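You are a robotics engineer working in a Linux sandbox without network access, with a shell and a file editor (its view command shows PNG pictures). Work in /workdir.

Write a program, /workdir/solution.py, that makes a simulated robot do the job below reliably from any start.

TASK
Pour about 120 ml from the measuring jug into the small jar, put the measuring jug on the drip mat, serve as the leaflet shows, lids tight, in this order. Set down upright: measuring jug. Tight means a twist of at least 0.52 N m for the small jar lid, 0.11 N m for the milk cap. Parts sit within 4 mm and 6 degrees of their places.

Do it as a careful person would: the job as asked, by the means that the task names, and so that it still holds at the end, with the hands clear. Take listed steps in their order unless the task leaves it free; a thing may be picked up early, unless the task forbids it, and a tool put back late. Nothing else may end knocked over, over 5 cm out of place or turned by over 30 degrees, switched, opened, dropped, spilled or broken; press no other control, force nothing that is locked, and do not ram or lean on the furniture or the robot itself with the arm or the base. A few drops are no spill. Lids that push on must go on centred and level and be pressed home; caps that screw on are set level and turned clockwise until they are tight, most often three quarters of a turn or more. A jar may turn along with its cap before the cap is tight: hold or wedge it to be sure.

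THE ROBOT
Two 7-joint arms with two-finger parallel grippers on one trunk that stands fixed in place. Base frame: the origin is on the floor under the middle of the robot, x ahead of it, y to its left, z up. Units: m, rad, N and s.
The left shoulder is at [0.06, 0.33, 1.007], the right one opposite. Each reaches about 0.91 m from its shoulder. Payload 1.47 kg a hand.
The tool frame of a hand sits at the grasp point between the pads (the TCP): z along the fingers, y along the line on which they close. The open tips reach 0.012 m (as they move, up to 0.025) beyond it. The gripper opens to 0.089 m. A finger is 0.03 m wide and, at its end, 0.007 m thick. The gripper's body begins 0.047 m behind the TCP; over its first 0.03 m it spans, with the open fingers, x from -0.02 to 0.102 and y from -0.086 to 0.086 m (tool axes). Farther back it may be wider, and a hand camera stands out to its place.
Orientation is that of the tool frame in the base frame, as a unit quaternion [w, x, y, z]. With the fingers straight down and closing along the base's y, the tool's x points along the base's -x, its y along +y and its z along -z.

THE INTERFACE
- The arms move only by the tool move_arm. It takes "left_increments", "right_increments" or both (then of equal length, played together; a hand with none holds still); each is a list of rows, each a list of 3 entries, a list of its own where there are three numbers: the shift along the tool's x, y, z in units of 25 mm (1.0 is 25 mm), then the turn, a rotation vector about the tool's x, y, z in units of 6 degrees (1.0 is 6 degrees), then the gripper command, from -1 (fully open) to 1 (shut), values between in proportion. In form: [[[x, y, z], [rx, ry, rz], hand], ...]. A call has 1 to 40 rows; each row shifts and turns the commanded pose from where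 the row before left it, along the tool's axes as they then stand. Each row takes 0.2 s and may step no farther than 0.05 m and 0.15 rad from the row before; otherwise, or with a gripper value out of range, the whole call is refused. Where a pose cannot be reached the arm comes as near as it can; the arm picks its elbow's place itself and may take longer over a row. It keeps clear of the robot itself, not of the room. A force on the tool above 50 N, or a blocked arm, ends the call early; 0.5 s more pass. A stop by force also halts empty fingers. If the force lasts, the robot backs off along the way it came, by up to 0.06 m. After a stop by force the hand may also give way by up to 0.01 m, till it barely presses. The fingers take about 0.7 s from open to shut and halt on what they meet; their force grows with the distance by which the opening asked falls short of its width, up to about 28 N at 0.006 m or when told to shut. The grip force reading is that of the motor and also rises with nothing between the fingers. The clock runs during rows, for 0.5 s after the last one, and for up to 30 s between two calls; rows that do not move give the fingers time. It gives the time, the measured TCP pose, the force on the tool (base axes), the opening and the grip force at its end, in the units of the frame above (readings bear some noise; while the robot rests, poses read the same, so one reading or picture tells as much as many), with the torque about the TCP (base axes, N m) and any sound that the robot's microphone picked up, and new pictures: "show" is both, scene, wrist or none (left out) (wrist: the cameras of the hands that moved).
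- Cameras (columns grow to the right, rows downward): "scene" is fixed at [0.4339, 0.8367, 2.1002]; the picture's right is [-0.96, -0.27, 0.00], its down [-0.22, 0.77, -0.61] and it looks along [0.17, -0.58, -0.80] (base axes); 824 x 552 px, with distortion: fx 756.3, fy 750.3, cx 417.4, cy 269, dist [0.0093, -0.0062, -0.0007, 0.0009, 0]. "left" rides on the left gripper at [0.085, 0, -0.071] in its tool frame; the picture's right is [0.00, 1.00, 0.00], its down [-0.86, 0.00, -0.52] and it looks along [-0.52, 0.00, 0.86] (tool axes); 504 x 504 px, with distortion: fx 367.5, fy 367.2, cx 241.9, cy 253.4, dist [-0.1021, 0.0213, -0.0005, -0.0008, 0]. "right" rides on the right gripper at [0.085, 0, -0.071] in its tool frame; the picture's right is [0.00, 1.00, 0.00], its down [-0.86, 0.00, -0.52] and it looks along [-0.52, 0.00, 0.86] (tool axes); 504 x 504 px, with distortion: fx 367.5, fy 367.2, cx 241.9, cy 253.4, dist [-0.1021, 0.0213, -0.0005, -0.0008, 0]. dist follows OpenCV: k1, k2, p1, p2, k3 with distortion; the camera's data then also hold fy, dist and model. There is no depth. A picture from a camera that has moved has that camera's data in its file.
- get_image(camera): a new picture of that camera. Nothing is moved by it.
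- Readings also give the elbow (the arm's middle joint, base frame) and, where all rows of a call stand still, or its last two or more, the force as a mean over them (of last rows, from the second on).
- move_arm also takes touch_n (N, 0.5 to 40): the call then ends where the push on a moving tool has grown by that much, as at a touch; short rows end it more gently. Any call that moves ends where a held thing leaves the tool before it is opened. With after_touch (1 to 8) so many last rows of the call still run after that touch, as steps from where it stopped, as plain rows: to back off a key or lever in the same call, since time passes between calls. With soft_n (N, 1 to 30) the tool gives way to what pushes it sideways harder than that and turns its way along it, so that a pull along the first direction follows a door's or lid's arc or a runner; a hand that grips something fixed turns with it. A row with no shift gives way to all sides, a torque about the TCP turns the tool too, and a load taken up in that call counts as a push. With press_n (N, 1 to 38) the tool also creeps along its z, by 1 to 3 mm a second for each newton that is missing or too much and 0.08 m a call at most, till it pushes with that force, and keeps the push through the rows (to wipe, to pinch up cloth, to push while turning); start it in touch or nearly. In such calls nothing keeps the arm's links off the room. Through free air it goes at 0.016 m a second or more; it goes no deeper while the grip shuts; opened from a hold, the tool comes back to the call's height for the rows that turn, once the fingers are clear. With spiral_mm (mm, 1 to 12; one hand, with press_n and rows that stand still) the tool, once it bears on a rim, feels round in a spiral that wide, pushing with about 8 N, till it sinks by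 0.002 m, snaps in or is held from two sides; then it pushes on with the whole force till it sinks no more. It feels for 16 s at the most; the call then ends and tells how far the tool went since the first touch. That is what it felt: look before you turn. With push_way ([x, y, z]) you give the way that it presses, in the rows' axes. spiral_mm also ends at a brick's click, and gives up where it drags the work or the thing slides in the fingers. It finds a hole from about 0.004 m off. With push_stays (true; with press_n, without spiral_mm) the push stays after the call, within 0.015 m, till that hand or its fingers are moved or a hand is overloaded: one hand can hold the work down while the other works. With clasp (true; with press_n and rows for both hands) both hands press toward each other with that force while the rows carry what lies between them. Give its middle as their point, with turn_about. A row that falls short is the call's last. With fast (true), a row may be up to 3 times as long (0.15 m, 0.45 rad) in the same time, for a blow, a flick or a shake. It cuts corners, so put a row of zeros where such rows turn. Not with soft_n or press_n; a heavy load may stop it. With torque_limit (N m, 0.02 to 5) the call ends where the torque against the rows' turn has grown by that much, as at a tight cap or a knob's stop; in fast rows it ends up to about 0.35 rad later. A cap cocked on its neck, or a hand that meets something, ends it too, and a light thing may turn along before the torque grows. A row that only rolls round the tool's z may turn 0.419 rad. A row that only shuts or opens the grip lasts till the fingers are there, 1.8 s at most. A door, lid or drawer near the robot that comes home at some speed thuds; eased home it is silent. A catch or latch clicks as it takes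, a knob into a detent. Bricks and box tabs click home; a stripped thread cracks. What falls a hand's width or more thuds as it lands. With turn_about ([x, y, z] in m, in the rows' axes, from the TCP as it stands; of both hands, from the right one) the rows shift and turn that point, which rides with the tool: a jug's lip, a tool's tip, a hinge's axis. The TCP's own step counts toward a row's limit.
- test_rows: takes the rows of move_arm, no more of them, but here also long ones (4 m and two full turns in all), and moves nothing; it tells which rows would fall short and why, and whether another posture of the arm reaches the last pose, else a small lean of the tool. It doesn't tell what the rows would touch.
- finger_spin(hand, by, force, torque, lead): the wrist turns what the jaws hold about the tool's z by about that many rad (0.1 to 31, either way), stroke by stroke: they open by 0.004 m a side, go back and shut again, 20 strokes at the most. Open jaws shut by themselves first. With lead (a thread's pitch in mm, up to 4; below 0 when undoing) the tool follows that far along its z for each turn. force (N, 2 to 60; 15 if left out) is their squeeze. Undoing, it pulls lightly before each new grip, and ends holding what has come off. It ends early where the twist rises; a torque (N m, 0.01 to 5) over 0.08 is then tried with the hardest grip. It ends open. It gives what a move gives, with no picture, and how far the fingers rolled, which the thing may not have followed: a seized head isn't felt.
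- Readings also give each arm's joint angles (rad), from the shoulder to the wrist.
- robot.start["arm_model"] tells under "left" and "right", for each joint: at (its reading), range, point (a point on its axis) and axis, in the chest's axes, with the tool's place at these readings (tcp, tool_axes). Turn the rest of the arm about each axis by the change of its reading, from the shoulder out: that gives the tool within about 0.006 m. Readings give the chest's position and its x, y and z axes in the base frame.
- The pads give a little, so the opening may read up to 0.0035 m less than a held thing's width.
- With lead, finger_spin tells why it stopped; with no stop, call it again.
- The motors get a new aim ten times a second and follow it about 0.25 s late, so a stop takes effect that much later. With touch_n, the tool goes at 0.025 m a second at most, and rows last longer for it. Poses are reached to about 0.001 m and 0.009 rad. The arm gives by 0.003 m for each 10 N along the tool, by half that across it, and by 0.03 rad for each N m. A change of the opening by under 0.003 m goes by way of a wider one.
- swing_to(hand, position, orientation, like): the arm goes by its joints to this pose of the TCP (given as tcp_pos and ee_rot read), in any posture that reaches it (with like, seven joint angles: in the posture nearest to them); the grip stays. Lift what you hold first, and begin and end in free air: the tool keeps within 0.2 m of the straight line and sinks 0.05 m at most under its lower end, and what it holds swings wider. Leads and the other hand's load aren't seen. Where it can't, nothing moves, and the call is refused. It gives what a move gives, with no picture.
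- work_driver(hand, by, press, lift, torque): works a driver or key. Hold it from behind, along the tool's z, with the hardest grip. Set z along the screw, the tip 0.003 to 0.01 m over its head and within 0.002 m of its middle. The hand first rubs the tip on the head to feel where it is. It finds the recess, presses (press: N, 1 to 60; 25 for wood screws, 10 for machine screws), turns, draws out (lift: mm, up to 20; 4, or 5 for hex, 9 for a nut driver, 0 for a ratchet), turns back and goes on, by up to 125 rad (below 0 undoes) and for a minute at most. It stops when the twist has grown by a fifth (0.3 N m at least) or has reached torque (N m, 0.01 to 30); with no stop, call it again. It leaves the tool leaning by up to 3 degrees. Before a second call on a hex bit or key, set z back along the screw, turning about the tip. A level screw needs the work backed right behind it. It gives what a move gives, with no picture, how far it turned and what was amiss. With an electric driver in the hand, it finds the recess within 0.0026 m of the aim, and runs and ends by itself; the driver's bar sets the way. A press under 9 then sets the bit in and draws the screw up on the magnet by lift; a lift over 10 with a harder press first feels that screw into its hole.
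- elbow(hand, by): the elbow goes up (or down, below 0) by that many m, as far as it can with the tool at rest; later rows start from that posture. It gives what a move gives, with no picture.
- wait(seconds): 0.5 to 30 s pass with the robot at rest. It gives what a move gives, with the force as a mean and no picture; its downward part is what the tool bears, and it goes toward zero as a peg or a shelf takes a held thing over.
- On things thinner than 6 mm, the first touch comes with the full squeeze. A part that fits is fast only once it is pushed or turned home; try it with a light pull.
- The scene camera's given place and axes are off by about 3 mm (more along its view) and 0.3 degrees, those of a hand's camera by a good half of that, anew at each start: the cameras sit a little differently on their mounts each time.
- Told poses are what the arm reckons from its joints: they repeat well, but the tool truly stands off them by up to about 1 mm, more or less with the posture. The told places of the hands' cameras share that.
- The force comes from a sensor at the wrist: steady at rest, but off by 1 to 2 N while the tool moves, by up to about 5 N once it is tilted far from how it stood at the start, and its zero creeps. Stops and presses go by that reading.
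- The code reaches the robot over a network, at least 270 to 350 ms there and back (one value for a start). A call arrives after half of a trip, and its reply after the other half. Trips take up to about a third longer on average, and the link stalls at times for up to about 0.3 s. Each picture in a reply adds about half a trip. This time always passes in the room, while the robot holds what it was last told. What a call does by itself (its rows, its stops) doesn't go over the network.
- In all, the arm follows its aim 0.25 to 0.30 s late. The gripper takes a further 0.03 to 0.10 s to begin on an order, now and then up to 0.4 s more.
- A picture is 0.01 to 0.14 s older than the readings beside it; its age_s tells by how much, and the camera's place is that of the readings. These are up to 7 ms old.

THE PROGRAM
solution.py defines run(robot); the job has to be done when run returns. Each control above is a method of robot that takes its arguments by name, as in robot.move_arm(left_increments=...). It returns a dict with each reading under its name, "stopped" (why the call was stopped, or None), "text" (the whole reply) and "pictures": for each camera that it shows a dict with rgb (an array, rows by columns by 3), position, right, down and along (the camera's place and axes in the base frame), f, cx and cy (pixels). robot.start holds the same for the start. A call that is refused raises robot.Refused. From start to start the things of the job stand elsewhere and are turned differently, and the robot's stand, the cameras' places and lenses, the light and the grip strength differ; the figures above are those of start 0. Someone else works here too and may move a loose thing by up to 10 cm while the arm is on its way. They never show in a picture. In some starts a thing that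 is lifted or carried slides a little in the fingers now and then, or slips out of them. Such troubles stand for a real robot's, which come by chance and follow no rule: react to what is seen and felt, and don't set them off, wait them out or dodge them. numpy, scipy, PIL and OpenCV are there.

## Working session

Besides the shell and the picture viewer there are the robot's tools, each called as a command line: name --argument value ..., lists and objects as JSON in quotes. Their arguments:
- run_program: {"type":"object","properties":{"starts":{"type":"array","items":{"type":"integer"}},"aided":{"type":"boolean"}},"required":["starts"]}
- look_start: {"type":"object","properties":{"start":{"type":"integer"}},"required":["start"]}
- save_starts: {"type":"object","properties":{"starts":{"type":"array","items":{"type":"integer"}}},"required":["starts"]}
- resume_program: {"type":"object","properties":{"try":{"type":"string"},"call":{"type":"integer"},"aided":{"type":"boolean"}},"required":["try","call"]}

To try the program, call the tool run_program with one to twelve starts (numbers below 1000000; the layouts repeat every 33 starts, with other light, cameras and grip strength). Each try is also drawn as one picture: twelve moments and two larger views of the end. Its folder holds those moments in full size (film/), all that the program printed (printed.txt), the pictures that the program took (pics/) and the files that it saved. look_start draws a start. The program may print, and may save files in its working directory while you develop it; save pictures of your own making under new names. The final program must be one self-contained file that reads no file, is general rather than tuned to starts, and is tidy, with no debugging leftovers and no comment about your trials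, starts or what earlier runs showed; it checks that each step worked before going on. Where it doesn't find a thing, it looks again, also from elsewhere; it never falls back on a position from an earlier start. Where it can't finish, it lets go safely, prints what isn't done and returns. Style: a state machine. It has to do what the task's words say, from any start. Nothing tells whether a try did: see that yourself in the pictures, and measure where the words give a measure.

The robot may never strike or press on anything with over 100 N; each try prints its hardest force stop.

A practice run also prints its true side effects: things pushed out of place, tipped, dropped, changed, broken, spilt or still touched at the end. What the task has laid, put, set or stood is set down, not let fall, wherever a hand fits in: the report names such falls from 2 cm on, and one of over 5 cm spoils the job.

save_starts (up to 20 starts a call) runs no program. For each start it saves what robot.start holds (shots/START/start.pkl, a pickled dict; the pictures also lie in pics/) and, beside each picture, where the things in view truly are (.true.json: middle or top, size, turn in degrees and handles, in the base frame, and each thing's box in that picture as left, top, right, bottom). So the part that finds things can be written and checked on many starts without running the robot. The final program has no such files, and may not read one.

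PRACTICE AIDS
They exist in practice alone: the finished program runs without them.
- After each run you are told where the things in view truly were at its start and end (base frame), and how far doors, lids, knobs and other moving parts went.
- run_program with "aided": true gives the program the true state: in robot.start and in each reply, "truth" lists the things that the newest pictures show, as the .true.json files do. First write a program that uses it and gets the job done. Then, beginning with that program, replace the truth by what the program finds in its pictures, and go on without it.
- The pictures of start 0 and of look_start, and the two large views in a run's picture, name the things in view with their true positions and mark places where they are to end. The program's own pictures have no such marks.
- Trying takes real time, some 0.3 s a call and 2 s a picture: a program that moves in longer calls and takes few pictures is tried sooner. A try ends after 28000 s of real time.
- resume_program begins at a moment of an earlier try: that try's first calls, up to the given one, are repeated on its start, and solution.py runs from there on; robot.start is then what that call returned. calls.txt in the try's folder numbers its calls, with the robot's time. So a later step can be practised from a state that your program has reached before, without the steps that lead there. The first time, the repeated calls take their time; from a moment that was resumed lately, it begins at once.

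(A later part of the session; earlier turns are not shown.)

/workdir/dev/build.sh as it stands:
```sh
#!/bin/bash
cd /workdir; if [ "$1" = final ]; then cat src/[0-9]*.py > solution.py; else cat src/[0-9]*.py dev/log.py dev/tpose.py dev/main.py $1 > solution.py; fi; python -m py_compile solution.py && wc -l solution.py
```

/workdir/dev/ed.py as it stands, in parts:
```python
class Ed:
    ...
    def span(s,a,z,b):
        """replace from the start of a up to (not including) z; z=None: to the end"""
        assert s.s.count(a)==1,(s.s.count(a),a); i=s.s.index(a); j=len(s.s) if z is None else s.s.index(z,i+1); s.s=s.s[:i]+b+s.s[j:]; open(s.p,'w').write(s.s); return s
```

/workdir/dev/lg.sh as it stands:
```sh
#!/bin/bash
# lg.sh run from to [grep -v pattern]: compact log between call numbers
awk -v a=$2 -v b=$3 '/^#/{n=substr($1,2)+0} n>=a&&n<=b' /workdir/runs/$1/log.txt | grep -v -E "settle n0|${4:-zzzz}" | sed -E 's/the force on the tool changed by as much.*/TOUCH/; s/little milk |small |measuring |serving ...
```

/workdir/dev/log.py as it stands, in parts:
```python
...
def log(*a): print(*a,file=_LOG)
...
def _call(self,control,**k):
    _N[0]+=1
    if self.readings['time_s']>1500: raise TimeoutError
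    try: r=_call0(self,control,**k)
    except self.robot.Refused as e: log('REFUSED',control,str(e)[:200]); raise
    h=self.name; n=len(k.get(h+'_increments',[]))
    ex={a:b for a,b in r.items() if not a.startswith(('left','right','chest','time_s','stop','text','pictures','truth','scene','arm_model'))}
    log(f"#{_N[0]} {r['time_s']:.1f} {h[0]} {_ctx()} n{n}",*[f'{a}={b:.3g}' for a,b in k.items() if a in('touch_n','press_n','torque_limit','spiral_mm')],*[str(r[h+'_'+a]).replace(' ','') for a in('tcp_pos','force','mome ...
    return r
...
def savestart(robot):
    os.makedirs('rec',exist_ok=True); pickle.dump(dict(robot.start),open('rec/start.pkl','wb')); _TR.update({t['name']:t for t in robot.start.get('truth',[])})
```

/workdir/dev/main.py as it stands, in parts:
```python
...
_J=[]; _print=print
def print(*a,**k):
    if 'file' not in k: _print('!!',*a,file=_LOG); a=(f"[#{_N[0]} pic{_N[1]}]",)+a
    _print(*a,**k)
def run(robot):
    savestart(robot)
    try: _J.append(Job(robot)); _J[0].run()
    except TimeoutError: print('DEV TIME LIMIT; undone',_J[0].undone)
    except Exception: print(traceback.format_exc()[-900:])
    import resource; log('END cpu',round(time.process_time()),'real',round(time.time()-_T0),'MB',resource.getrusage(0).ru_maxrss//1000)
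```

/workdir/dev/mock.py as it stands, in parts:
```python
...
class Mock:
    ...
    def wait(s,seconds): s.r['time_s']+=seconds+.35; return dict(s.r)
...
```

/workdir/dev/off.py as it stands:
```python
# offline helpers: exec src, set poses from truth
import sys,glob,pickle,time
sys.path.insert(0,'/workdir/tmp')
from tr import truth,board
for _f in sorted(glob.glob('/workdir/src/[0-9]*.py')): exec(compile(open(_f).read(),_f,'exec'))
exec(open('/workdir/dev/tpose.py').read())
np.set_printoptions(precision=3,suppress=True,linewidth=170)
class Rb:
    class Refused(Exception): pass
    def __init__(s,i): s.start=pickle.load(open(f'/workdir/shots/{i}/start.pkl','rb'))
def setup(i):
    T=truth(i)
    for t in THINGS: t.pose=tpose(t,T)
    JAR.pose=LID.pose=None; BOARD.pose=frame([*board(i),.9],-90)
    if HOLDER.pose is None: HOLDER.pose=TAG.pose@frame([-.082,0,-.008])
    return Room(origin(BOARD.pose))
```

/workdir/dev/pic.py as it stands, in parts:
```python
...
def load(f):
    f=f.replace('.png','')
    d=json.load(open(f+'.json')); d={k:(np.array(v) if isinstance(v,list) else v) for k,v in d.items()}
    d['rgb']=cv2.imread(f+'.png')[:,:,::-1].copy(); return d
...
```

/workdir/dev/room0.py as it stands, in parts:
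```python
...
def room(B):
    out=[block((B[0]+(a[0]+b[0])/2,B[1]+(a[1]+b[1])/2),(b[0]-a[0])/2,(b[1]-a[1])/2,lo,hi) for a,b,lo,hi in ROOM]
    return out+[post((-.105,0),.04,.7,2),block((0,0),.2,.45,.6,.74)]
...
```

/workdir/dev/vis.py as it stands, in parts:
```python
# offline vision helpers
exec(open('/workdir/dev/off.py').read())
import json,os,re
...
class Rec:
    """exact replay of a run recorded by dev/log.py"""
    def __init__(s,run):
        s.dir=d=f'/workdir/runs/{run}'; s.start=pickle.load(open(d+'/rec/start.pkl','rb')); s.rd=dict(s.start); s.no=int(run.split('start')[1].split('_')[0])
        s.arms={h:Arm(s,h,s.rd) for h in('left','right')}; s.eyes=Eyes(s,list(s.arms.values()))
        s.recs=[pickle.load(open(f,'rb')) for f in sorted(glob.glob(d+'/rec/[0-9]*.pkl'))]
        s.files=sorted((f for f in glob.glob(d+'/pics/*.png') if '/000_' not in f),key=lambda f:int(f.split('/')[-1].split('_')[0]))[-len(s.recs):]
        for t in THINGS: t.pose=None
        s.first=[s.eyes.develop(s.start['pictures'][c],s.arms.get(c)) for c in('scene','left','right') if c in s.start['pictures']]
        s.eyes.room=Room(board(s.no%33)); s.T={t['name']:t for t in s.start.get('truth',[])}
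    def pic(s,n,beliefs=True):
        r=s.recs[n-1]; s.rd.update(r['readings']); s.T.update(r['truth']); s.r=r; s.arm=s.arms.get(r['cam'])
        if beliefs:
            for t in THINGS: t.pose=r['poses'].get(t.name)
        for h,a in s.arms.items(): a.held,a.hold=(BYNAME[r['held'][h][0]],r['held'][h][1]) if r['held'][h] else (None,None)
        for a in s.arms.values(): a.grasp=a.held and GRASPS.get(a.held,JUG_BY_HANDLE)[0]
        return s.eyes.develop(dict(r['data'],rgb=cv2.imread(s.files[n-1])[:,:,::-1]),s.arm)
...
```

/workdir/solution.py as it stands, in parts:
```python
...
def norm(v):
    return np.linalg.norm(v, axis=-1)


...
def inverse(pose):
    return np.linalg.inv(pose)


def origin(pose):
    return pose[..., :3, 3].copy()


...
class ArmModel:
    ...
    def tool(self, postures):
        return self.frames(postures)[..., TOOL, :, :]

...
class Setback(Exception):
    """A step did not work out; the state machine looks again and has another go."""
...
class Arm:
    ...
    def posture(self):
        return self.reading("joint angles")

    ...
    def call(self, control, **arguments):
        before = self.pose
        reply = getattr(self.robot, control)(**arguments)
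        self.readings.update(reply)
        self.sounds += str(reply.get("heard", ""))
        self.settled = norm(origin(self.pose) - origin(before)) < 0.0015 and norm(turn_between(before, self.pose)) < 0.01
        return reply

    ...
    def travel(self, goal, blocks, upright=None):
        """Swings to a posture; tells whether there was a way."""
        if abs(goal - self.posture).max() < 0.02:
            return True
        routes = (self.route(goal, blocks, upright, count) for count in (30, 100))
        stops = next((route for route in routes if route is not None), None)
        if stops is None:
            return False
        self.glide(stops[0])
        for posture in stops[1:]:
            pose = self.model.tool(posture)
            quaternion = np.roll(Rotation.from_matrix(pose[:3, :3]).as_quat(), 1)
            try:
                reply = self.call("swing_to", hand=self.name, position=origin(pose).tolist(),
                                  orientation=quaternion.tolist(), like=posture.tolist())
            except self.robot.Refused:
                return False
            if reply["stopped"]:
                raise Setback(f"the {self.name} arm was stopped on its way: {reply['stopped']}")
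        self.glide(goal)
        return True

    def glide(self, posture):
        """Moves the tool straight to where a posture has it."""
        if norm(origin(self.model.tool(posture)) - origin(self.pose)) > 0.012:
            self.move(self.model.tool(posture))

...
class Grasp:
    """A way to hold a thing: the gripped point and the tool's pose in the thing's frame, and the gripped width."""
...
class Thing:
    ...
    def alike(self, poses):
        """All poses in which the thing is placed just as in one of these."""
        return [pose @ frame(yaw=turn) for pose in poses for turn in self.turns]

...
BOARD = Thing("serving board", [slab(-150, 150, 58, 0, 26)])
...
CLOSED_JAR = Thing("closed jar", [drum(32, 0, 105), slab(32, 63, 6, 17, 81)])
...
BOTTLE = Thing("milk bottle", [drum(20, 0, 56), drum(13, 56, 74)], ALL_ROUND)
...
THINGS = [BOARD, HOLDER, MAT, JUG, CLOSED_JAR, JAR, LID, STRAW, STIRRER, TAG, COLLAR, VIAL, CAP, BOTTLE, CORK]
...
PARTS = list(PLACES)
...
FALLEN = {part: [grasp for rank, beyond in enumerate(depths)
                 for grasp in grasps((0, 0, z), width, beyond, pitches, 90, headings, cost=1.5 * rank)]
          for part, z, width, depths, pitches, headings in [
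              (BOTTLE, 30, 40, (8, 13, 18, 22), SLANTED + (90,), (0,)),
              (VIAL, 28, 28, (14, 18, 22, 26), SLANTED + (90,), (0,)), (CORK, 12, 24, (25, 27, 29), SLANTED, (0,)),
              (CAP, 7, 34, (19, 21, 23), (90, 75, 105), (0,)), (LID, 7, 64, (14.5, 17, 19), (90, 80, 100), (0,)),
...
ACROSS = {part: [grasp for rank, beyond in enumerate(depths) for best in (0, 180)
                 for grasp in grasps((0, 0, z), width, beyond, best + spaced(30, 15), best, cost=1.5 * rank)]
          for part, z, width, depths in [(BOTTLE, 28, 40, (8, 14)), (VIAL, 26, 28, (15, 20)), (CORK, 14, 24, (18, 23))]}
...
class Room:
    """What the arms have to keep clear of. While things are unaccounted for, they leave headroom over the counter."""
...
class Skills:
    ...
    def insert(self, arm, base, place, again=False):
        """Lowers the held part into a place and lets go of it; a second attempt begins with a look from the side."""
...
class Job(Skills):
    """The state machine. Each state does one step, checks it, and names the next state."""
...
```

```bash
cd /workdir; cat runs/016_start160/log.txt | cut -c1-190
```

```text
#1 678.8 l __init__ n0 [0.4676,0.3836,1.0161] [-0.2,0.6,-1.4] [-0.05,-0.01,-0.05] 0.0391 27.6 y-3.6  
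up4 from [ 0.412 -0.703 -0.859  2.688 -2.136 -0.023  1.515] to [-0.   -0.57 -0.49  2.6  -2.03 -0.29  1.56] [0.4676 0.3836 1.0561]
#2 680.3 l sw n0 [0.468,0.3838,1.0553] [0.0,0.5,-1.1] [-0.05,0.04,-0.04] 0.0391 28.0 y-3.6  
   now [-0.045 -0.56  -0.463  2.618 -1.96  -0.302  1.497]
fwd from [-0.045 -0.56  -0.463  2.618 -1.96  -0.302  1.497] to [-0.32 -0.34 -0.12  2.25 -2.12 -0.46  1.88] [0.528  0.3838 1.1153]
#3 681.8 l sw n0 [0.5287,0.3833,1.1149] [-0.1,0.3,-1.0] [-0.04,0.03,-0.02] 0.0391 28.0 y-3.7  
   now [-0.328 -0.34  -0.115  2.258 -2.091 -0.457  1.84 ]
joint6 from [-0.328 -0.34  -0.115  2.258 -2.091 -0.457  1.84 ] to [-0.33 -0.34 -0.12  2.26 -2.09 -0.46  2.24] [0.5287 0.3834 1.115 ]
#4 683.4 l sw n0 [0.5289,0.3826,1.1147] [-0.3,0.5,-1.6] [-0.06,-0.03,-0.05] 0.0391 27.5 y37.1  
   now [-0.367 -0.339 -0.086  2.265 -2.058 -0.466  2.21 ]
back from [-0.367 -0.339 -0.086  2.265 -2.058 -0.466  2.21 ] to [-0.33 -0.34 -0.12  2.26 -2.09 -0.46  1.84] [0.5287 0.3834 1.115 ]
#5 684.9 l sw n0 [0.5285,0.3833,1.1154] [0.1,0.4,-1.1] [-0.04,0.05,-0.03] 0.0391 27.7 y-3.7  
   now [-0.291 -0.34  -0.14   2.25  -2.126 -0.447  1.873]
joint6 from [-0.291 -0.34  -0.14   2.25  -2.126 -0.447  1.873] to [-0.29 -0.34 -0.14  2.25 -2.13 -0.45  0.37] [0.5287 0.383  1.1149]
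#6 687.7 l sw n0 [0.5289,0.3824,1.1147] [0.0,0.5,-1.1] [-0.05,0.03,-0.04] 0.0391 27.8 y-90.6  
   now [-0.311 -0.339 -0.122  2.248 -2.124 -0.45   0.382]
back from [-0.311 -0.339 -0.122  2.248 -2.124 -0.45   0.382] to [-0.29 -0.34 -0.14  2.25 -2.13 -0.45  1.87] [0.5287 0.383  1.1149]
#7 690.6 l sw n0 [0.5286,0.3837,1.1146] [-0.4,0.3,-0.8] [-0.03,0.04,-0.02] 0.0391 27.8 y-4.2  
   now [-0.26  -0.339 -0.164  2.246 -2.145 -0.442  1.885]
joint4 from [-0.26  -0.339 -0.164  2.246 -2.145 -0.442  1.885] to [-0.26 -0.34 -0.16  2.25 -1.64 -0.44  1.88] [0.5631 0.3724 1.1929]
#8 692.3 l sw n0 [0.5632,0.3722,1.1933] [0.2,0.2,-0.2] [0.0,0.11,-0.02] 0.0391 28.3 y53.2  
   now [-0.26  -0.339 -0.162  2.241 -1.656 -0.438  1.897]
back from [-0.26  -0.339 -0.162  2.241 -1.656 -0.438  1.897] to [-0.26 -0.34 -0.16  2.25 -2.14 -0.44  1.88] [0.5288 0.3826 1.1144]
#9 693.9 l sw n0 [0.5285,0.3832,1.1138] [-0.3,0.7,-1.3] [-0.05,0.0,-0.04] 0.0391 27.8 y-4.0  
   now [-0.246 -0.34  -0.18   2.255 -2.129 -0.436  1.864]
joint5 from [-0.246 -0.34  -0.18   2.255 -2.129 -0.436  1.864] to [-0.25 -0.34 -0.18  2.26 -2.13 -0.04  1.86] [0.5577 0.4794 1.1348]
#10 695.4 l sw n0 [0.558,0.4799,1.1351] [-0.4,0.9,-0.8] [-0.09,0.06,-0.08] 0.0391 27.8 y-7.2  
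   now [-0.208 -0.344 -0.213  2.262 -2.108 -0.021  1.84 ]
back from [-0.208 -0.344 -0.213  2.262 -2.108 -0.021  1.84 ] to [-0.25 -0.34 -0.18  2.26 -2.13 -0.44  1.86] [0.5289 0.3832 1.1132]
#11 696.9 l sw n0 [0.5287,0.3829,1.1125] [-0.2,0.3,-1.2] [-0.02,0.02,0.0] 0.0391 28.2 y-4.2  
   now [-0.26  -0.34  -0.168  2.258 -2.124 -0.436  1.859]
joint0 from [-0.26  -0.34  -0.168  2.258 -2.124 -0.436  1.859] to [-0.06 -0.34 -0.17  2.26 -2.12 -0.44  1.86] [0.5301 0.2892 1.1122]
#12 699.0 l sw n0 [0.5298,0.2904,1.1117] [-0.3,0.3,-0.9] [-0.02,0.04,0.0] 0.0391 27.8 y-15.8  
   now [-0.108 -0.34  -0.133  2.267 -2.091 -0.447  1.827]
back from [-0.108 -0.34  -0.133  2.267 -2.091 -0.447  1.827] to [-0.26 -0.34 -0.17  2.26 -2.12 -0.44  1.86] [0.5288 0.3834 1.1122]
#13 701.0 l sw n0 [0.5292,0.383,1.112] [-0.5,0.6,-1.1] [-0.06,-0.01,-0.04] 0.0391 27.4 y-4.7  
   now [-0.258 -0.337 -0.166  2.251 -2.135 -0.436  1.868]
joint3 from [-0.258 -0.337 -0.166  2.251 -2.135 -0.436  1.868] to [-0.26 -0.34 -0.17  1.85 -2.13 -0.44  1.87] [0.559  0.4084 1.3215]
#14 702.5 l sw n0 [0.5594,0.4077,1.3215] [0.0,0.6,-0.7] [-0.03,0.09,-0.05] 0.0391 27.1 y-49.5  
   now [-0.326 -0.34  -0.119  1.871 -2.059 -0.443  1.805]
back from [-0.326 -0.34  -0.119  1.871 -2.059 -0.443  1.805] to [-0.26 -0.34 -0.17  2.25 -2.13 -0.44  1.87] [0.5296 0.383  1.1127]
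#15 704.1 l sw n0 [0.5296,0.3821,1.1123] [-0.5,0.5,-1.0] [-0.05,0.01,-0.01] 0.0391 27.5 y-4.9  
   now [-0.255 -0.339 -0.162  2.251 -2.147 -0.426  1.883]
```

```bash
cd /workdir; cat > tmp/e2.py <<'EOF'
import sys; sys.path.insert(0,'/workdir/dev'); from ed import Ed
e=Ed(30)
e.span('''        for posture in stops[1:]:
''','''    def glide(self''','''        if not all(self.swing(posture) for posture in stops[1:]):
            return False
        self.glide(goal)
        return True

    def swing(self, posture, splits=2):
        """Makes a straight joint move, in parts if it is refused as a whole; tells whether it was made."""
        pose = self.model.tool(posture)
        quaternion = np.roll(Rotation.from_matrix(pose[:3, :3]).as_quat(), 1)
        try:
            reply = self.call("swing_to", hand=self.name, position=origin(pose).tolist(),
                              orientation=quaternion.tolist(), like=posture.tolist())
        except self.robot.Refused:
            return splits > 0 and all(self.swing(stop, splits - 1) for stop in ((self.posture + posture) / 2, posture))
        if reply["stopped"]:
            raise Setback(f"the {self.name} arm was stopped on its way: {reply['stopped']}")
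        return True

''')
e=Ed('dev/log.py')
e('''log('REFUSED',control,str(e)[:200]); raise''','''log('REFUSED',control,str(e)[:200],self.posture,np.round(k.get('like',0),3)); raise
    if control=='swing_to' and abs(self.posture-k['like']).max()>.2: log('   OTHER POSTURE',np.round(k['like'],2),self.posture)''')
e=Ed('dev/main.py')
e.span('def run(robot):',None,'''_BY={t.name:t for t in THINGS}
_STATES='survey stage_jar open_jar lay_lid_aside take_jug stage_jug pour put_jug_on_mat seat_jar fit_lid tighten_lid face_handle seat_bottle fit_cap seat_vial fit_cork seat_straw seat_stirrer seat_tag inspect'.split()
def _save(j,name):
    e=j.eyes; nm=lambda t:t and t.name
    pickle.dump(dict(state=name,things={t.name:(t.pose,nm(t.base)) for t in THINGS},undone=j.undone,wound={t.name:v for t,v in j.wound.items()},poured=j.poured,tilt=j.tilt,centre=j.room and j.room.centre,
        arms={a.name:(nm(a.held),a.hold,a.grasp and a.grasp.__dict__,a.opening,a.way_out,e.mounts[a],e.mount_errors[a],e.counter_tones[a]) for a in j.arms}),open(f'rec/s{_N[0]}.pkl','wb'))
    log('STATE',name,'after call',_N[0])
def _wrap(name):
    f=getattr(Job,name)
    def _w(j): _save(j,name); return f(j)
    _w.__name__=name; setattr(Job,name,_w)
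for _n in _STATES: _wrap(_n)
RESUME=None
def restore(robot,run,call):
    d=f'/workdir/runs/{run}/rec/'; s=pickle.load(open(d+f's{call}.pkl','rb')); s0=pickle.load(open(d+'start.pkl','rb'))
    now=robot.wait(seconds=.5); robot.start.update(s0); j=Job(robot); j.left.readings.update(now); _N[0]=call+1
    for n,(p,b) in s['things'].items(): _BY[n].pose,_BY[n].base=p,b and _BY[b]
    j.undone,j.poured,j.tilt=s['undone'],s['poured'],s['tilt']; j.wound.update({_BY[n]:v for n,v in s['wound'].items()}); e=j.eyes
    if s['centre'] is not None: j.room=e.room=Room(s['centre'])
    for a in j.arms:
        h,a.hold,g,a.opening,a.way_out,e.mounts[a],e.mount_errors[a],e.counter_tones[a]=s['arms'][a.name]; a.held=h and _BY[h]; a.grasp=g and Grasp(**g)
    if s['state']!='survey': j.survey=getattr(j,s['state'])
    return j
def run(robot):
    try:
        _J.append(restore(robot,*RESUME[:2]) if RESUME else Job(robot)); savestart(robot)
        if RESUME and RESUME[2:]: setattr(_J[0],RESUME[2],None)
        _J[0].run()
    except TimeoutError: print('DEV TIME LIMIT; undone',_J[0].undone)
    except Exception: print(traceback.format_exc()[-900:])
    import resource; log('END cpu',round(time.process_time()),'real',round(time.time()-_T0),'MB',resource.getrusage(0).ru_maxrss//1000)
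''')
EOF
python tmp/e2.py; cat > dev/resume.sh <<'EOF'
#!/bin/bash
# resume.sh run call [state at which to stop]: dev build that restores the job's state saved after that call (see STATE lines in log.txt)
cd /workdir; dev/build.sh; echo "RESUME=('$1',$2${3:+,'$3'})" >> solution.py; tail -1 solution.py
EOF
chmod +x dev/resume.sh; cat > tmp/mk160.py <<'EOF'
exec(open('/workdir/dev/vis.py').read())
R=Rec('014_start160')
for n in list(range(1,12))+[62]: R.pic(n)
q=np.array([0.412,-0.703,-0.859,2.688,-2.136,-0.023,1.515]); L=R.arms['left']; P=L.model.tool(q); P[:3,3]=[0.4667,0.3832,0.9252]
pose=min(BOTTLE.alike([BOTTLE.pose]),key=lambda p:norm(p[:3,1]-P[:3,1])); hold=inverse(P)@pose
g=min(FALLEN[BOTTLE]+ACROSS[BOTTLE],key=lambda g:abs(inverse(hold)[2]-g.tool[2]).sum()); print(hold.round(3),g.tool.round(3))
things={t.name:(t.pose,None) for t in THINGS}; things['milk bottle']=(None,None); things['closed jar']=(CLOSED_JAR.pose,BOARD.name)
e=R.eyes
arms={h:((BOTTLE.name,hold,g.__dict__,0,None) if h=='left' else (None,None,None,a.width,None))+(e.mounts[a],e.mount_errors[a],e.counter_tones[a]) for h,a in R.arms.items()}
pickle.dump(dict(state='seat_bottle',things=things,undone=[p.name for p in PARTS[2:]],wound={},poured=120,tilt=80,centre=e.room.centre,arms=arms),open('/workdir/runs/014_start160/rec/s347.pkl','wb'))
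EOF
python tmp/mk160.py; dev/resume.sh 014_start160 347 fit_cap
```

```text
[[-0.866  0.004 -0.5    0.015]
 [ 0.006  1.    -0.002  0.001]
 [ 0.5   -0.005 -0.866  0.035]
 [ 0.     0.     0.     1.   ]] [[ 0.866  0.    -0.5    0.004]
 [ 0.    -1.     0.     0.   ]
 [-0.5    0.    -0.866  0.037]
 [ 0.     0.     0.     1.   ]]
2716 solution.py
RESUME=('014_start160',347,'fit_cap')
```

resume_program --try "014_start160" --call 347 --aided true

```text
start 160: the program ran to its end; ended at 753 s after 45 calls; force stops 0; side effects: none; picture: runs/017_start160/film.png
truly, at the start (base frame, m): measuring jug middle [0.866, -0.005, 0.961], turned 30.0 degrees; small jar middle [0.483, -0.196, 0.951], turned -159.0 degrees; drip mat middle [0.68, -0.094, 0.903], turned -89.0 degrees; little milk bottle middle [0.467, 0.382, 0.92], turned -93.0 degrees; syrup vial middle [0.631, 0.135, 0.931], turned 90.0 degrees; steel straw middle [0.568, 0.003, 0.988], turned -89.0 degrees; wooden stirrer middle [0.568, -0.037, 0.983], turned -89.0 degrees; order tag middle [0.567, 0.085, 0.931], turned -89.0 degrees; small jar lid middle [0.497, -0.191, 0.998], turned -159.0 degrees; milk cap middle [0.623, 0.439, 0.907], turned -69.0 degrees; vial cork middle [0.582, 0.26, 0.918], turned -76.0 degrees; pump collar middle [0.51, -0.1, 0.909], turned -84.0 degrees
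truly, at the end (base frame, m): measuring jug middle [0.664, -0.098, 0.965], turned -164.0 degrees; small jar middle [0.716, 0.237, 0.965], turned 88.0 degrees; drip mat middle [0.68, -0.094, 0.903], turned -89.0 degrees; little milk bottle middle [0.475, 0.45, 0.937], turned -34.0 degrees; syrup vial middle [0.631, 0.135, 0.931], turned 90.0 degrees; steel straw middle [0.568, 0.003, 0.988], turned -89.0 degrees; wooden stirrer middle [0.568, -0.037, 0.983], turned -89.0 degrees; order tag middle [0.567, 0.085, 0.931], turned -89.0 degrees; small jar lid middle [0.716, 0.221, 1.012], turned 31.0 degrees; milk cap middle [0.623, 0.439, 0.907], turned -69.0 degrees; vial cork middle [0.582, 0.26, 0.918], turned -76.0 degrees
truly, parts that move: blender speed dial turns from 0 (shut) to 120 (open) degrees: 0 at the start, 0 to 0 on the way, 0 at the end; pulse key slides from 0 (shut) to 2 (open) mm: -0 at the start, -0 to -0 on the way, -0 at the end; waffle heat dial turns from 0 (shut) to 210 (open) degrees: 0 at the start, 0 to 0 on the way, 0 at the end; waffle iron lid turns from 0 (shut) to 86 (open) degrees: -0 at the start, -0 to -0 on the way, -0 at the end
[#348 pic0] seat_bottle: the left arm found no way to put the milk bottle down
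[#348 pic0] seat_bottle: the left arm found no way to put the milk bottle down
[#348 pic0] seat_bottle: the left arm found no way to put the milk bottle down
[#371 pic3] seat_bottle: the left arm found no way to put the milk bottle down
[#371 pic3] seat_bottle: the left arm found no way to put the milk bottle down
[#371 pic3] seat_bottle: the left arm found no way to put the milk bottle down
[#382 pic6] seat_bottle: the left arm found no way to put the milk bottle down
[#392 pic8] Not done: milk bottle, milk cap, syrup vial, cork, straw, stirrer, order tag
```

```bash
cd /workdir; cat runs/017_start160/log.txt | grep -v settle | cut -c1-190 | head -50
```

```text
STATE seat_bottle after call 348
!! seat_bottle: the left arm found no way to put the milk bottle down
STATE seat_bottle after call 348
!! seat_bottle: the left arm found no way to put the milk bottle down
STATE seat_bottle after call 348
!! seat_bottle: the left arm found no way to put the milk bottle down
#349 681.8 l travel/glide/move n10 [0.4674,0.5518,1.083] [0.2,0.5,-1.2] [-0.04,0.04,-0.03] 0.0391 28.0 y-3.7  
REFUSED swing_to it found no way there; nothing moved [ 0.328 -0.291 -1.206  2.187 -2.121 -0.661  1.419] [ 0.277 -0.679 -0.817  2.439 -1.269  0.293  0.853]
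REFUSED swing_to it found no way there; nothing moved [ 0.328 -0.291 -1.206  2.187 -2.121 -0.661  1.419] [ 0.303 -0.485 -1.012  2.313 -1.695 -0.184  1.136]
#352 683.9 l swing/<genexpr>/swing n0 [0.4987,0.566,1.117] [0.1,0.4,-1.2] [-0.04,0.03,-0.03] 0.0391 27.4 y0.1  
#353 685.2 l swing/<genexpr>/swing n0 [0.5088,0.5817,1.1395] [-0.1,0.5,-1.3] [-0.04,0.01,-0.04] 0.0391 27.4 y9.0  
REFUSED swing_to it found no way there; nothing moved [ 0.346 -0.501 -1.038  2.279 -1.845 -0.168  1.276] [ 0.277 -0.679 -0.817  2.439 -1.269  0.293  0.853]
#355 686.8 l swing/<genexpr>/swing n0 [0.5042,0.5917,1.1498] [-0.3,0.4,-1.4] [-0.02,-0.02,-0.02] 0.0391 27.9 y19.9  
#356 688.2 l swing/<genexpr>/swing n0 [0.4863,0.5865,1.1326] [0.0,0.1,-1.3] [-0.03,0.01,0.01] 0.0391 28.0 y26.1  
#357 690.0 l travel/glide/move n5 [0.4859,0.5046,1.1003] [-0.3,0.7,-1.2] [-0.08,0.02,-0.06] 0.0391 27.7 y26.4  
#358 691.7 l travel/glide/move n3 [0.451,0.4867,1.1216] [-0.2,0.4,-0.9] [-0.07,0.04,-0.02] 0.0391 28.2 y26.1  
#359 692.9 l travel/<genexpr>/swing n0 [0.4858,0.5037,1.1441] [-0.6,0.4,-1.4] [-0.05,-0.03,-0.05] 0.0391 28.0 y26.4  
#360 694.4 l travel/glide/move n3 [0.4863,0.5039,1.0998] [-0.6,0.3,-1.1] [-0.05,0.0,-0.04] 0.0391 27.8 y26.3  
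#361 697.3 r travel/<genexpr>/swing n0 [0.5813,-0.2549,1.2122] [-0.3,0.0,0.0] [-0.02,-0.08,0.0] 0.0405 0.2 y9.7  
#362 699.2 r travel/<genexpr>/swing n0 [0.7494,-0.0305,1.1274] [-0.2,-0.5,-0.4] [0.03,-0.13,0.05] 0.0405 0.1 y30.1  
#363 701.4 r overview/look_at/grip n1 [0.7495,-0.0307,1.1278] [-0.3,-0.3,0.2] [0.0,-0.06,0.04] 0.0887 0.1 y30.1  
PIC 1 right recover/overview/look_at ['stopped', 'taken']
#365 704.6 r travel/<genexpr>/swing n0 [0.3988,0.0298,1.097] [-0.4,-0.3,0.3] [-0.02,-0.07,0.02] 0.0887 0.0 y0.3  
PIC 2 right recover/overview/look_at 
#368 708.8 r travel/<genexpr>/swing n0 [0.4314,-0.1563,1.0973] [-0.5,-0.1,0.3] [-0.02,-0.07,0.03] 0.0887 0.1 y-29.6  
PIC 3 right recover/overview/look_at 
   TRACK serving board l0.77 c0.69 n1942 moved[-0.2  0.5 -1.4] err?
   TRACK garnish holder l0.80 c0.89 n949 moved[-1.3  1.  -0.1] err?
   TRACK drip mat l0.80 c0.90 n652 moved[-0.1 -0.3 -0.3] err(-0.9,0.3,-0.1) yaw-0.3 lean0.1/0
   TRACK measuring jug l0.66 c0.73 n1475 moved[-0.8  0.8 -0.5] err(0.4,1.2,0.1) yaw0.0 lean0.0/0
   TRACK closed jar l0.61 c0.81 n515 moved[-3.  -0.1 -0.1] err(-4.2,-0.4,-0.1) yaw0.1 lean0.0/0
   TRACK straw l0.58 c0.80 n353 moved[-0.8  0.7 -0. ] err(-0.7,0.6,-0.7) lean0.0/0
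   TRACK stirrer l0.67 c0.85 n329 moved[ 0.   0.9 -0. ] err(0.1,0.8,-0.7) lean0.1/0
   TRACK order tag l0.69 c0.82 n188 moved[-1.6  0.8 -0. ] err(-1.2,1.0,-0.9) yaw1.3 lean0.1/0
   TRACK pump collar l0.64 c0.93 n445 moved[-0.6  0.2 -0.1] err(-0.9,0.8,-0.1) lean0.0/0
   TRACK syrup vial l0.74 c0.86 n289 moved[-2.1  0.6 -0. ] err(-2.1,0.7,-0.0) lean0.0/0
   TRACK milk cap l0.00 c0.00 n0 moved[0. 0. 0.] err(-0.3,-0.3,-0.0) lean0.0/0
   TRACK cork l0.64 c0.71 n113 moved[-1.8  0.6 -0. ] err(-2.0,0.9,0.6) lean0.0/0
STATE seat_bottle after call 370
#371 714.9 r travel/<genexpr>/swing n0 [0.2004,-0.62,1.2197] [-0.1,0.3,-0.2] [-0.04,-0.03,0.02] 0.0887 0.1 y-49.8  
!! seat_bottle: the left arm found no way to put the milk bottle down
STATE seat_bottle after call 371
!! seat_bottle: the left arm found no way to put the milk bottle down
STATE seat_bottle after call 371
!! seat_bottle: the left arm found no way to put the milk bottle down
#372 717.1 r travel/<genexpr>/swing n0 [0.6262,-0.1557,1.2574] [-0.2,0.1,0.0] [-0.04,-0.08,-0.01] 0.0887 0.0 y13.5  
#373 719.1 r travel/<genexpr>/swing n0 [0.7508,-0.0306,1.1274] [-0.3,-0.5,0.0] [0.04,-0.09,0.05] 0.0887 0.1 y30.1  
PIC 4 right recover/overview/look_at 
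#376 723.9 r travel/<genexpr>/swing n0 [0.3997,0.0301,1.0975] [-0.8,-0.4,0.1] [-0.02,-0.11,0.06] 0.0887 0.1 y0.6  
PIC 5 right recover/overview/look_at 
```

```bash
cd /workdir; dev/lg.sh 014_start133 118 190 "TRACK [^sm]|TRACK s[tye]|TRACK milk" | cut -c1-200; grep -B3 -A6 "^!! pour" runs/014_start159/log.txt | cut -c1-160
```

```text
#118 238.7 l pick/close_on/move n1 [.7163,.1474,1.0115] [-.1,.2,.1] [-.04,-.01,-.01] .0276 .1 y54.7 
#119 241.4 l pick/close_on/reach_in n9 touch_n=7 [.7368,.1754,.9822] [-.1,.1,.1] [-.02,-.01,.01] .0276 .0 y54.2 
#120 242.8 l close_on/squeeze/grip n1 [.7368,.1752,.9832] [.2,.4,2.4] [.13,.13,.01] .0112 23.9 y53.7 
#121 244.7 l lift/withdraw/move n5 [.7367,.175,1.0273] [-.1,.2,-2.0] [-.12,-.05,-.01] .0112 23.8 y54.0 
#122 248.2 l go/go [.1817,-.1551,1.2021] [-.2,.2,-1.6] [-.01,.11,.01] .0112 23.8 y-45.1 
#123 251.2 l travel/glide/move n7 [.1793,-.1529,1.0687] [-.3,.2,-1.9] [-.03,.09,.0] .0112 24.0 y-45.8 | P23l | INHAND jug l0.46 n1295 moved[.5 -1.6 1.8] [.8 .6 1.3] err(3.0,-.2,-.6) yaw0.3 lean1.0/1 w
#126 256.7 r travel/glide/move n3 [.1995,-.6198,1.2652] [-.3,-.5,-.5] [.09,-.06,-.01] .0403 .1 y-49.9 
#127 258.2 r go/go [.2664,-.4897,1.2442] [.4,-1.0,-1.2] [.18,.03,.0] .0403 .0 y-49.1 
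#128 260.3 r go/go [.4002,-.2435,1.0278] [.3,.9,-1.6] [.05,.08,.05] .0403 .1 y-59.9 
#129 261.8 r pour/grip n1 [.4001,-.244,1.0287] [-.2,.4,-1.7] [.11,.04,.0] .0884 .0 y-60.1 | P24r | TRACK jar l0.22 c0.49 n1365 moved[2.7 -12.1 -.3] err(16.5,51.7,-.2) yaw-2.7 lean0.0/0
!! pour: the jar is in doubt: it is not seen in its place
#131 264.9 l travel/glide/move n7 [.179,-.1533,1.2034] [-.1,.1,-1.8] [-.01,.12,.0] .0112 23.8 y-45.8 
#132 267.1 l <genexpr>/go [.3809,.4856,1.1954] [.1,.1,-1.5] [-.15,.0,.03] .0112 23.5 y59.8 
#133 268.5 l travel/glide/move n3 [.3826,.4415,1.1784] [.0,.4,-1.5] [-.19,-.01,-.01] .0112 23.8 y58.9 
#134 269.9 l <genexpr>/go [.382,.4425,1.1782] [.1,.2,-1.5] [-.16,.01,.02] .0112 23.7 y59.0 
#135 271.4 r travel/glide/move n3 [.3998,-.2859,1.0455] [-.3,.4,-1.5] [.08,.02,.0] .0884 .0 y-60.1 
#136 275.7 r go/go [.2474,-.1614,1.1868] [.0,-.2,-.6] [.04,-.01,.0] .0884 .1 y-179.9 | P25r | FIND jar 1p q0.58 h0 [.337 -.225 .9] err(-1.0,.1,-.0) yaw0.4 lean0.1/0 cpu1.7
#139 284.9 r go/go [.2977,-.2925,1.0843] [-.3,-.6,-.3] [.1,-.06,.0] .0884 .1 y-120.2 | P26r | FIND jar 2p q0.56 h1 [.338 -.224 .9] err(-.6,.5,.0) yaw0.5 lean0.1/0 cpu3.3
#142 293.6 r leave_the_way/go [.1995,-.6207,1.2199] [.0,-.7,-.5] [.1,-.02,.0] .0884 .1 y-50.1 
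#143 295.6 l travel/glide/move n5 [.3098,.4169,1.2254] [.1,.2,-1.4] [-.18,.0,.0] .0112 24.1 y58.9 
#144 298.3 l go/go [.1398,-.114,1.1297] [-.1,.1,-1.5] [.05,.12,.0] .0112 23.7 y-62.2 
#145 300.3 l travel/glide/move n5 [.1732,-.1722,1.07] [-.1,.1,-1.7] [.02,.12,.0] .0112 23.7 y-62.0 | P27l | INHAND jug l0.60 n1307 moved[-.4 1.7 -2.2] [-.2 -.6 -.5] err(1.6,.5,.2) yaw1.3 lean0.5/1 was
!! pour: the right arm found no way to watch the jar
#148 311.9 l go/go [.1741,-.1734,1.068] [-.4,.2,-1.6] [.03,.09,.03] .0112 23.5 y-61.9 | P28l | INHAND jug l0.64 n1312 moved[-.1 1. -.] [.3 -.3 -.2] err(1.4,.6,.2) yaw0.8 lean0.4/1 was(1.9,.9,.2) yaw0.
!! pour: the right arm found no way to watch the jar
#151 324.9 l travel/glide/move n9 [.1753,-.1737,1.2475] [-.2,.3,-1.4] [.04,.11,-.01] .0112 23.8 y-61.9 
#152 327.3 l <genexpr>/go [.3603,.4456,1.1781] [-.5,.2,-1.3] [-.19,.01,-.07] .0109 22.9 y43.3 
#153 330.0 r go/go [.5426,-.0803,1.2125] [-.1,-.6,-.7] [.13,-.09,.02] .0884 .0 y45.4 
#154 332.4 r travel/glide/move n7 [.6171,-.0058,1.1276] [.2,-1.1,-.7] [.17,-.04,.09] .0884 .1 y45.3 | P29r
#157 336.0 r travel/glide/move n3 [.6171,-.0077,1.1727] [.2,-.6,-.6] [.12,-.05,.05] .0884 .0 y45.2 
#158 338.4 r go/go [.3111,.1067,1.1355] [.3,.0,-.3] [.03,.04,-.01] .0884 .1 y165.1 | P30r
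#161 342.9 r go/go [.3959,-.0882,1.136] [.3,-.5,-.3] [.07,.02,-.01] .0884 .0 y105.0 | P31r | TRACK jar l0.65 c0.49 n921 moved[-. -.5 -.] err(-.6,.1,-.0) yaw-.1 lean0.0/0
#164 348.0 r leave_the_way/go [.199,-.6195,1.2207] [1.1,-.6,-.1] [.11,.15,.0] .0884 .1 y-50.3 
#165 351.2 l go/go [.1754,-.1719,1.2482] [-.3,.2,-1.5] [.04,.1,.0] .0109 23.5 y-62.1 
#166 354.8 l travel/glide/move n10 [.1737,-.1755,1.0662] [.1,.0,-1.6] [.06,.13,-.01] .0109 23.8 y-62.1 | P32l | INHAND jug l0.47 n1318 moved[-4.4 2.9 2.3] [-2.7 -4. -1.6] err(2.9,.7,-3.3) yaw3.5 lean4
!! pour: the right arm found no way to watch the jar
#169 367.0 l travel/glide/move n3 [.1662,-.1425,1.0957] [-.4,.0,-1.7] [.06,.09,.03] .0109 24.1 y-62.1 
#170 369.0 l go/go [.1696,-.059,1.1199] [-.4,.2,-1.6] [.05,.09,.02] .0109 23.7 y-77.0 
#171 370.9 l travel/glide/move n5 [.1916,-.1287,1.0658] [-.3,.2,-1.5] [.08,.08,.02] .0109 24.0 y-77.1 | P33l | INHAND jug l0.48 n1332 moved[. 1.2 -.3] [.3 -.3 .] err(2.8,.3,-1.2) yaw3.9 lean0.4/2 was(
#174 375.2 r go/go [.3627,-.3146,1.0283] [-.1,-.1,-1.0] [.12,-.01,-.02] .0884 .0 y-74.6 | P34r | TRACK jar l0.53 c0.49 n1296 moved[-.7 .6 -.4] err(-1.2,1.2,-.4) yaw-.1 lean0.0/0 | LEVEL 70.5 .04 tilt5
#177 380.5 l pour/move n12 [.2195,-.1437,1.0958] [-.1,.2,-1.5] [.02,.0,.02] .0109 23.8 y-57.0 | P35l | INHAND jug l0.56 n1350 moved[1.6 2.4 -2.1] [.2 .2 -3.2] err(-2.7,2.5,-9.7) yaw0.8 lean41.5/40 was
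#180 386.5 l pour/move n9 [.2382,-.1586,1.1042] [.0,.3,-1.8] [-.01,.0,.0] .0109 23.8 y-54.5 
#181 388.6 l pour/move n6 [.242,-.1621,1.1105] [-.2,.3,-1.7] [-.01,-.03,.01] .0109 24.0 y-54.4 
#182 390.4 l pour/read_level n0 [.2421,-.1619,1.1104] [-.1,.3,-1.8] [-.03,-.01,.02] .0109 23.9 y-54.4 | P36r | LEVEL 144.0 .11 tilt59.0 before0.0
#185 394.6 l pour/move n6 [.2501,-.1651,1.1148] [-.5,.3,-1.9] [-.03,-.07,.02] .0109 24.1 y-54.5 
#186 396.4 l pour/read_level n0 [.2498,-.165,1.1148] [-.3,.3,-1.6] [-.02,-.06,.02] .0109 23.9 y-54.5 | P37r | LEVEL 144.5 .10 tilt63.0 before0.0
#188 399.2 l pour/move n7 [.2567,-.1688,1.1194] [-.2,.0,-1.7] [.01,-.05,-.01] .0109 24.5 y-54.4 
#189 401.1 l pour/read_level n0 [.2566,-.1689,1.1195] [-.2,.4,-1.6] [-.04,-.05,.02] .0109 24.1 y-54.4 | P38r | LEVEL 147.0 .10 tilt67.0 before0.0
#125 262.8 r pour/grip n1 [0.4232,-0.1335,1.0281] [-0.6,-0.1,-0.3] [0.05,-0.05,-0.09] 0.0887 0.1 y-59.7  
PIC 24 right pour 
   TRACK small jar l0.20 c0.49 n1235 moved[-5.  14.3 -0. ] err(-36.2,31.3,-0.2) yaw0.6 lean0.0/0
!! pour: the small jar is in doubt: it is not seen in its place
#127 265.1 l travel/glide/move n3 [0.388,0.1376,1.0954] [0.1,0.2,-2.0] [0.12,-0.01,-0.08] 0.0099 27.5 y-89.5  
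#128 267.7 l <genexpr>/travel/travel n0 [0.3613,0.5698,1.1783] [0.0,0.3,-1.7] [0.12,0.08,-0.08] 0.0099 27.9 y-29.9  
#129 269.8 l <genexpr>/travel/travel n0 [0.3588,0.571,1.1791] [-0.1,0.5,-1.8] [0.09,0.06,-0.11] 0.0099 27.8 y-29.6  
#130 271.4 r travel/glide/move n3 [0.3946,-0.1491,1.0589] [-0.3,-0.7,0.0] [0.09,-0.03,-0.09] 0.0887 0.0 y-60.1  
#131 276.3 r go/travel/travel n0 [0.2738,-0.0777,1.1866] [0.3,-0.4,0.2] [0.07,0.06,0.0] 0.0887 0.0 y-165.1  
#132 277.6 r locate/look_at/settle n0 [0.2743,-0.0778,1.1864] [0.0,-0.2,-0.1] [0.04,0.02,-0.01] 0.0887 0.1 y-165.1  
```

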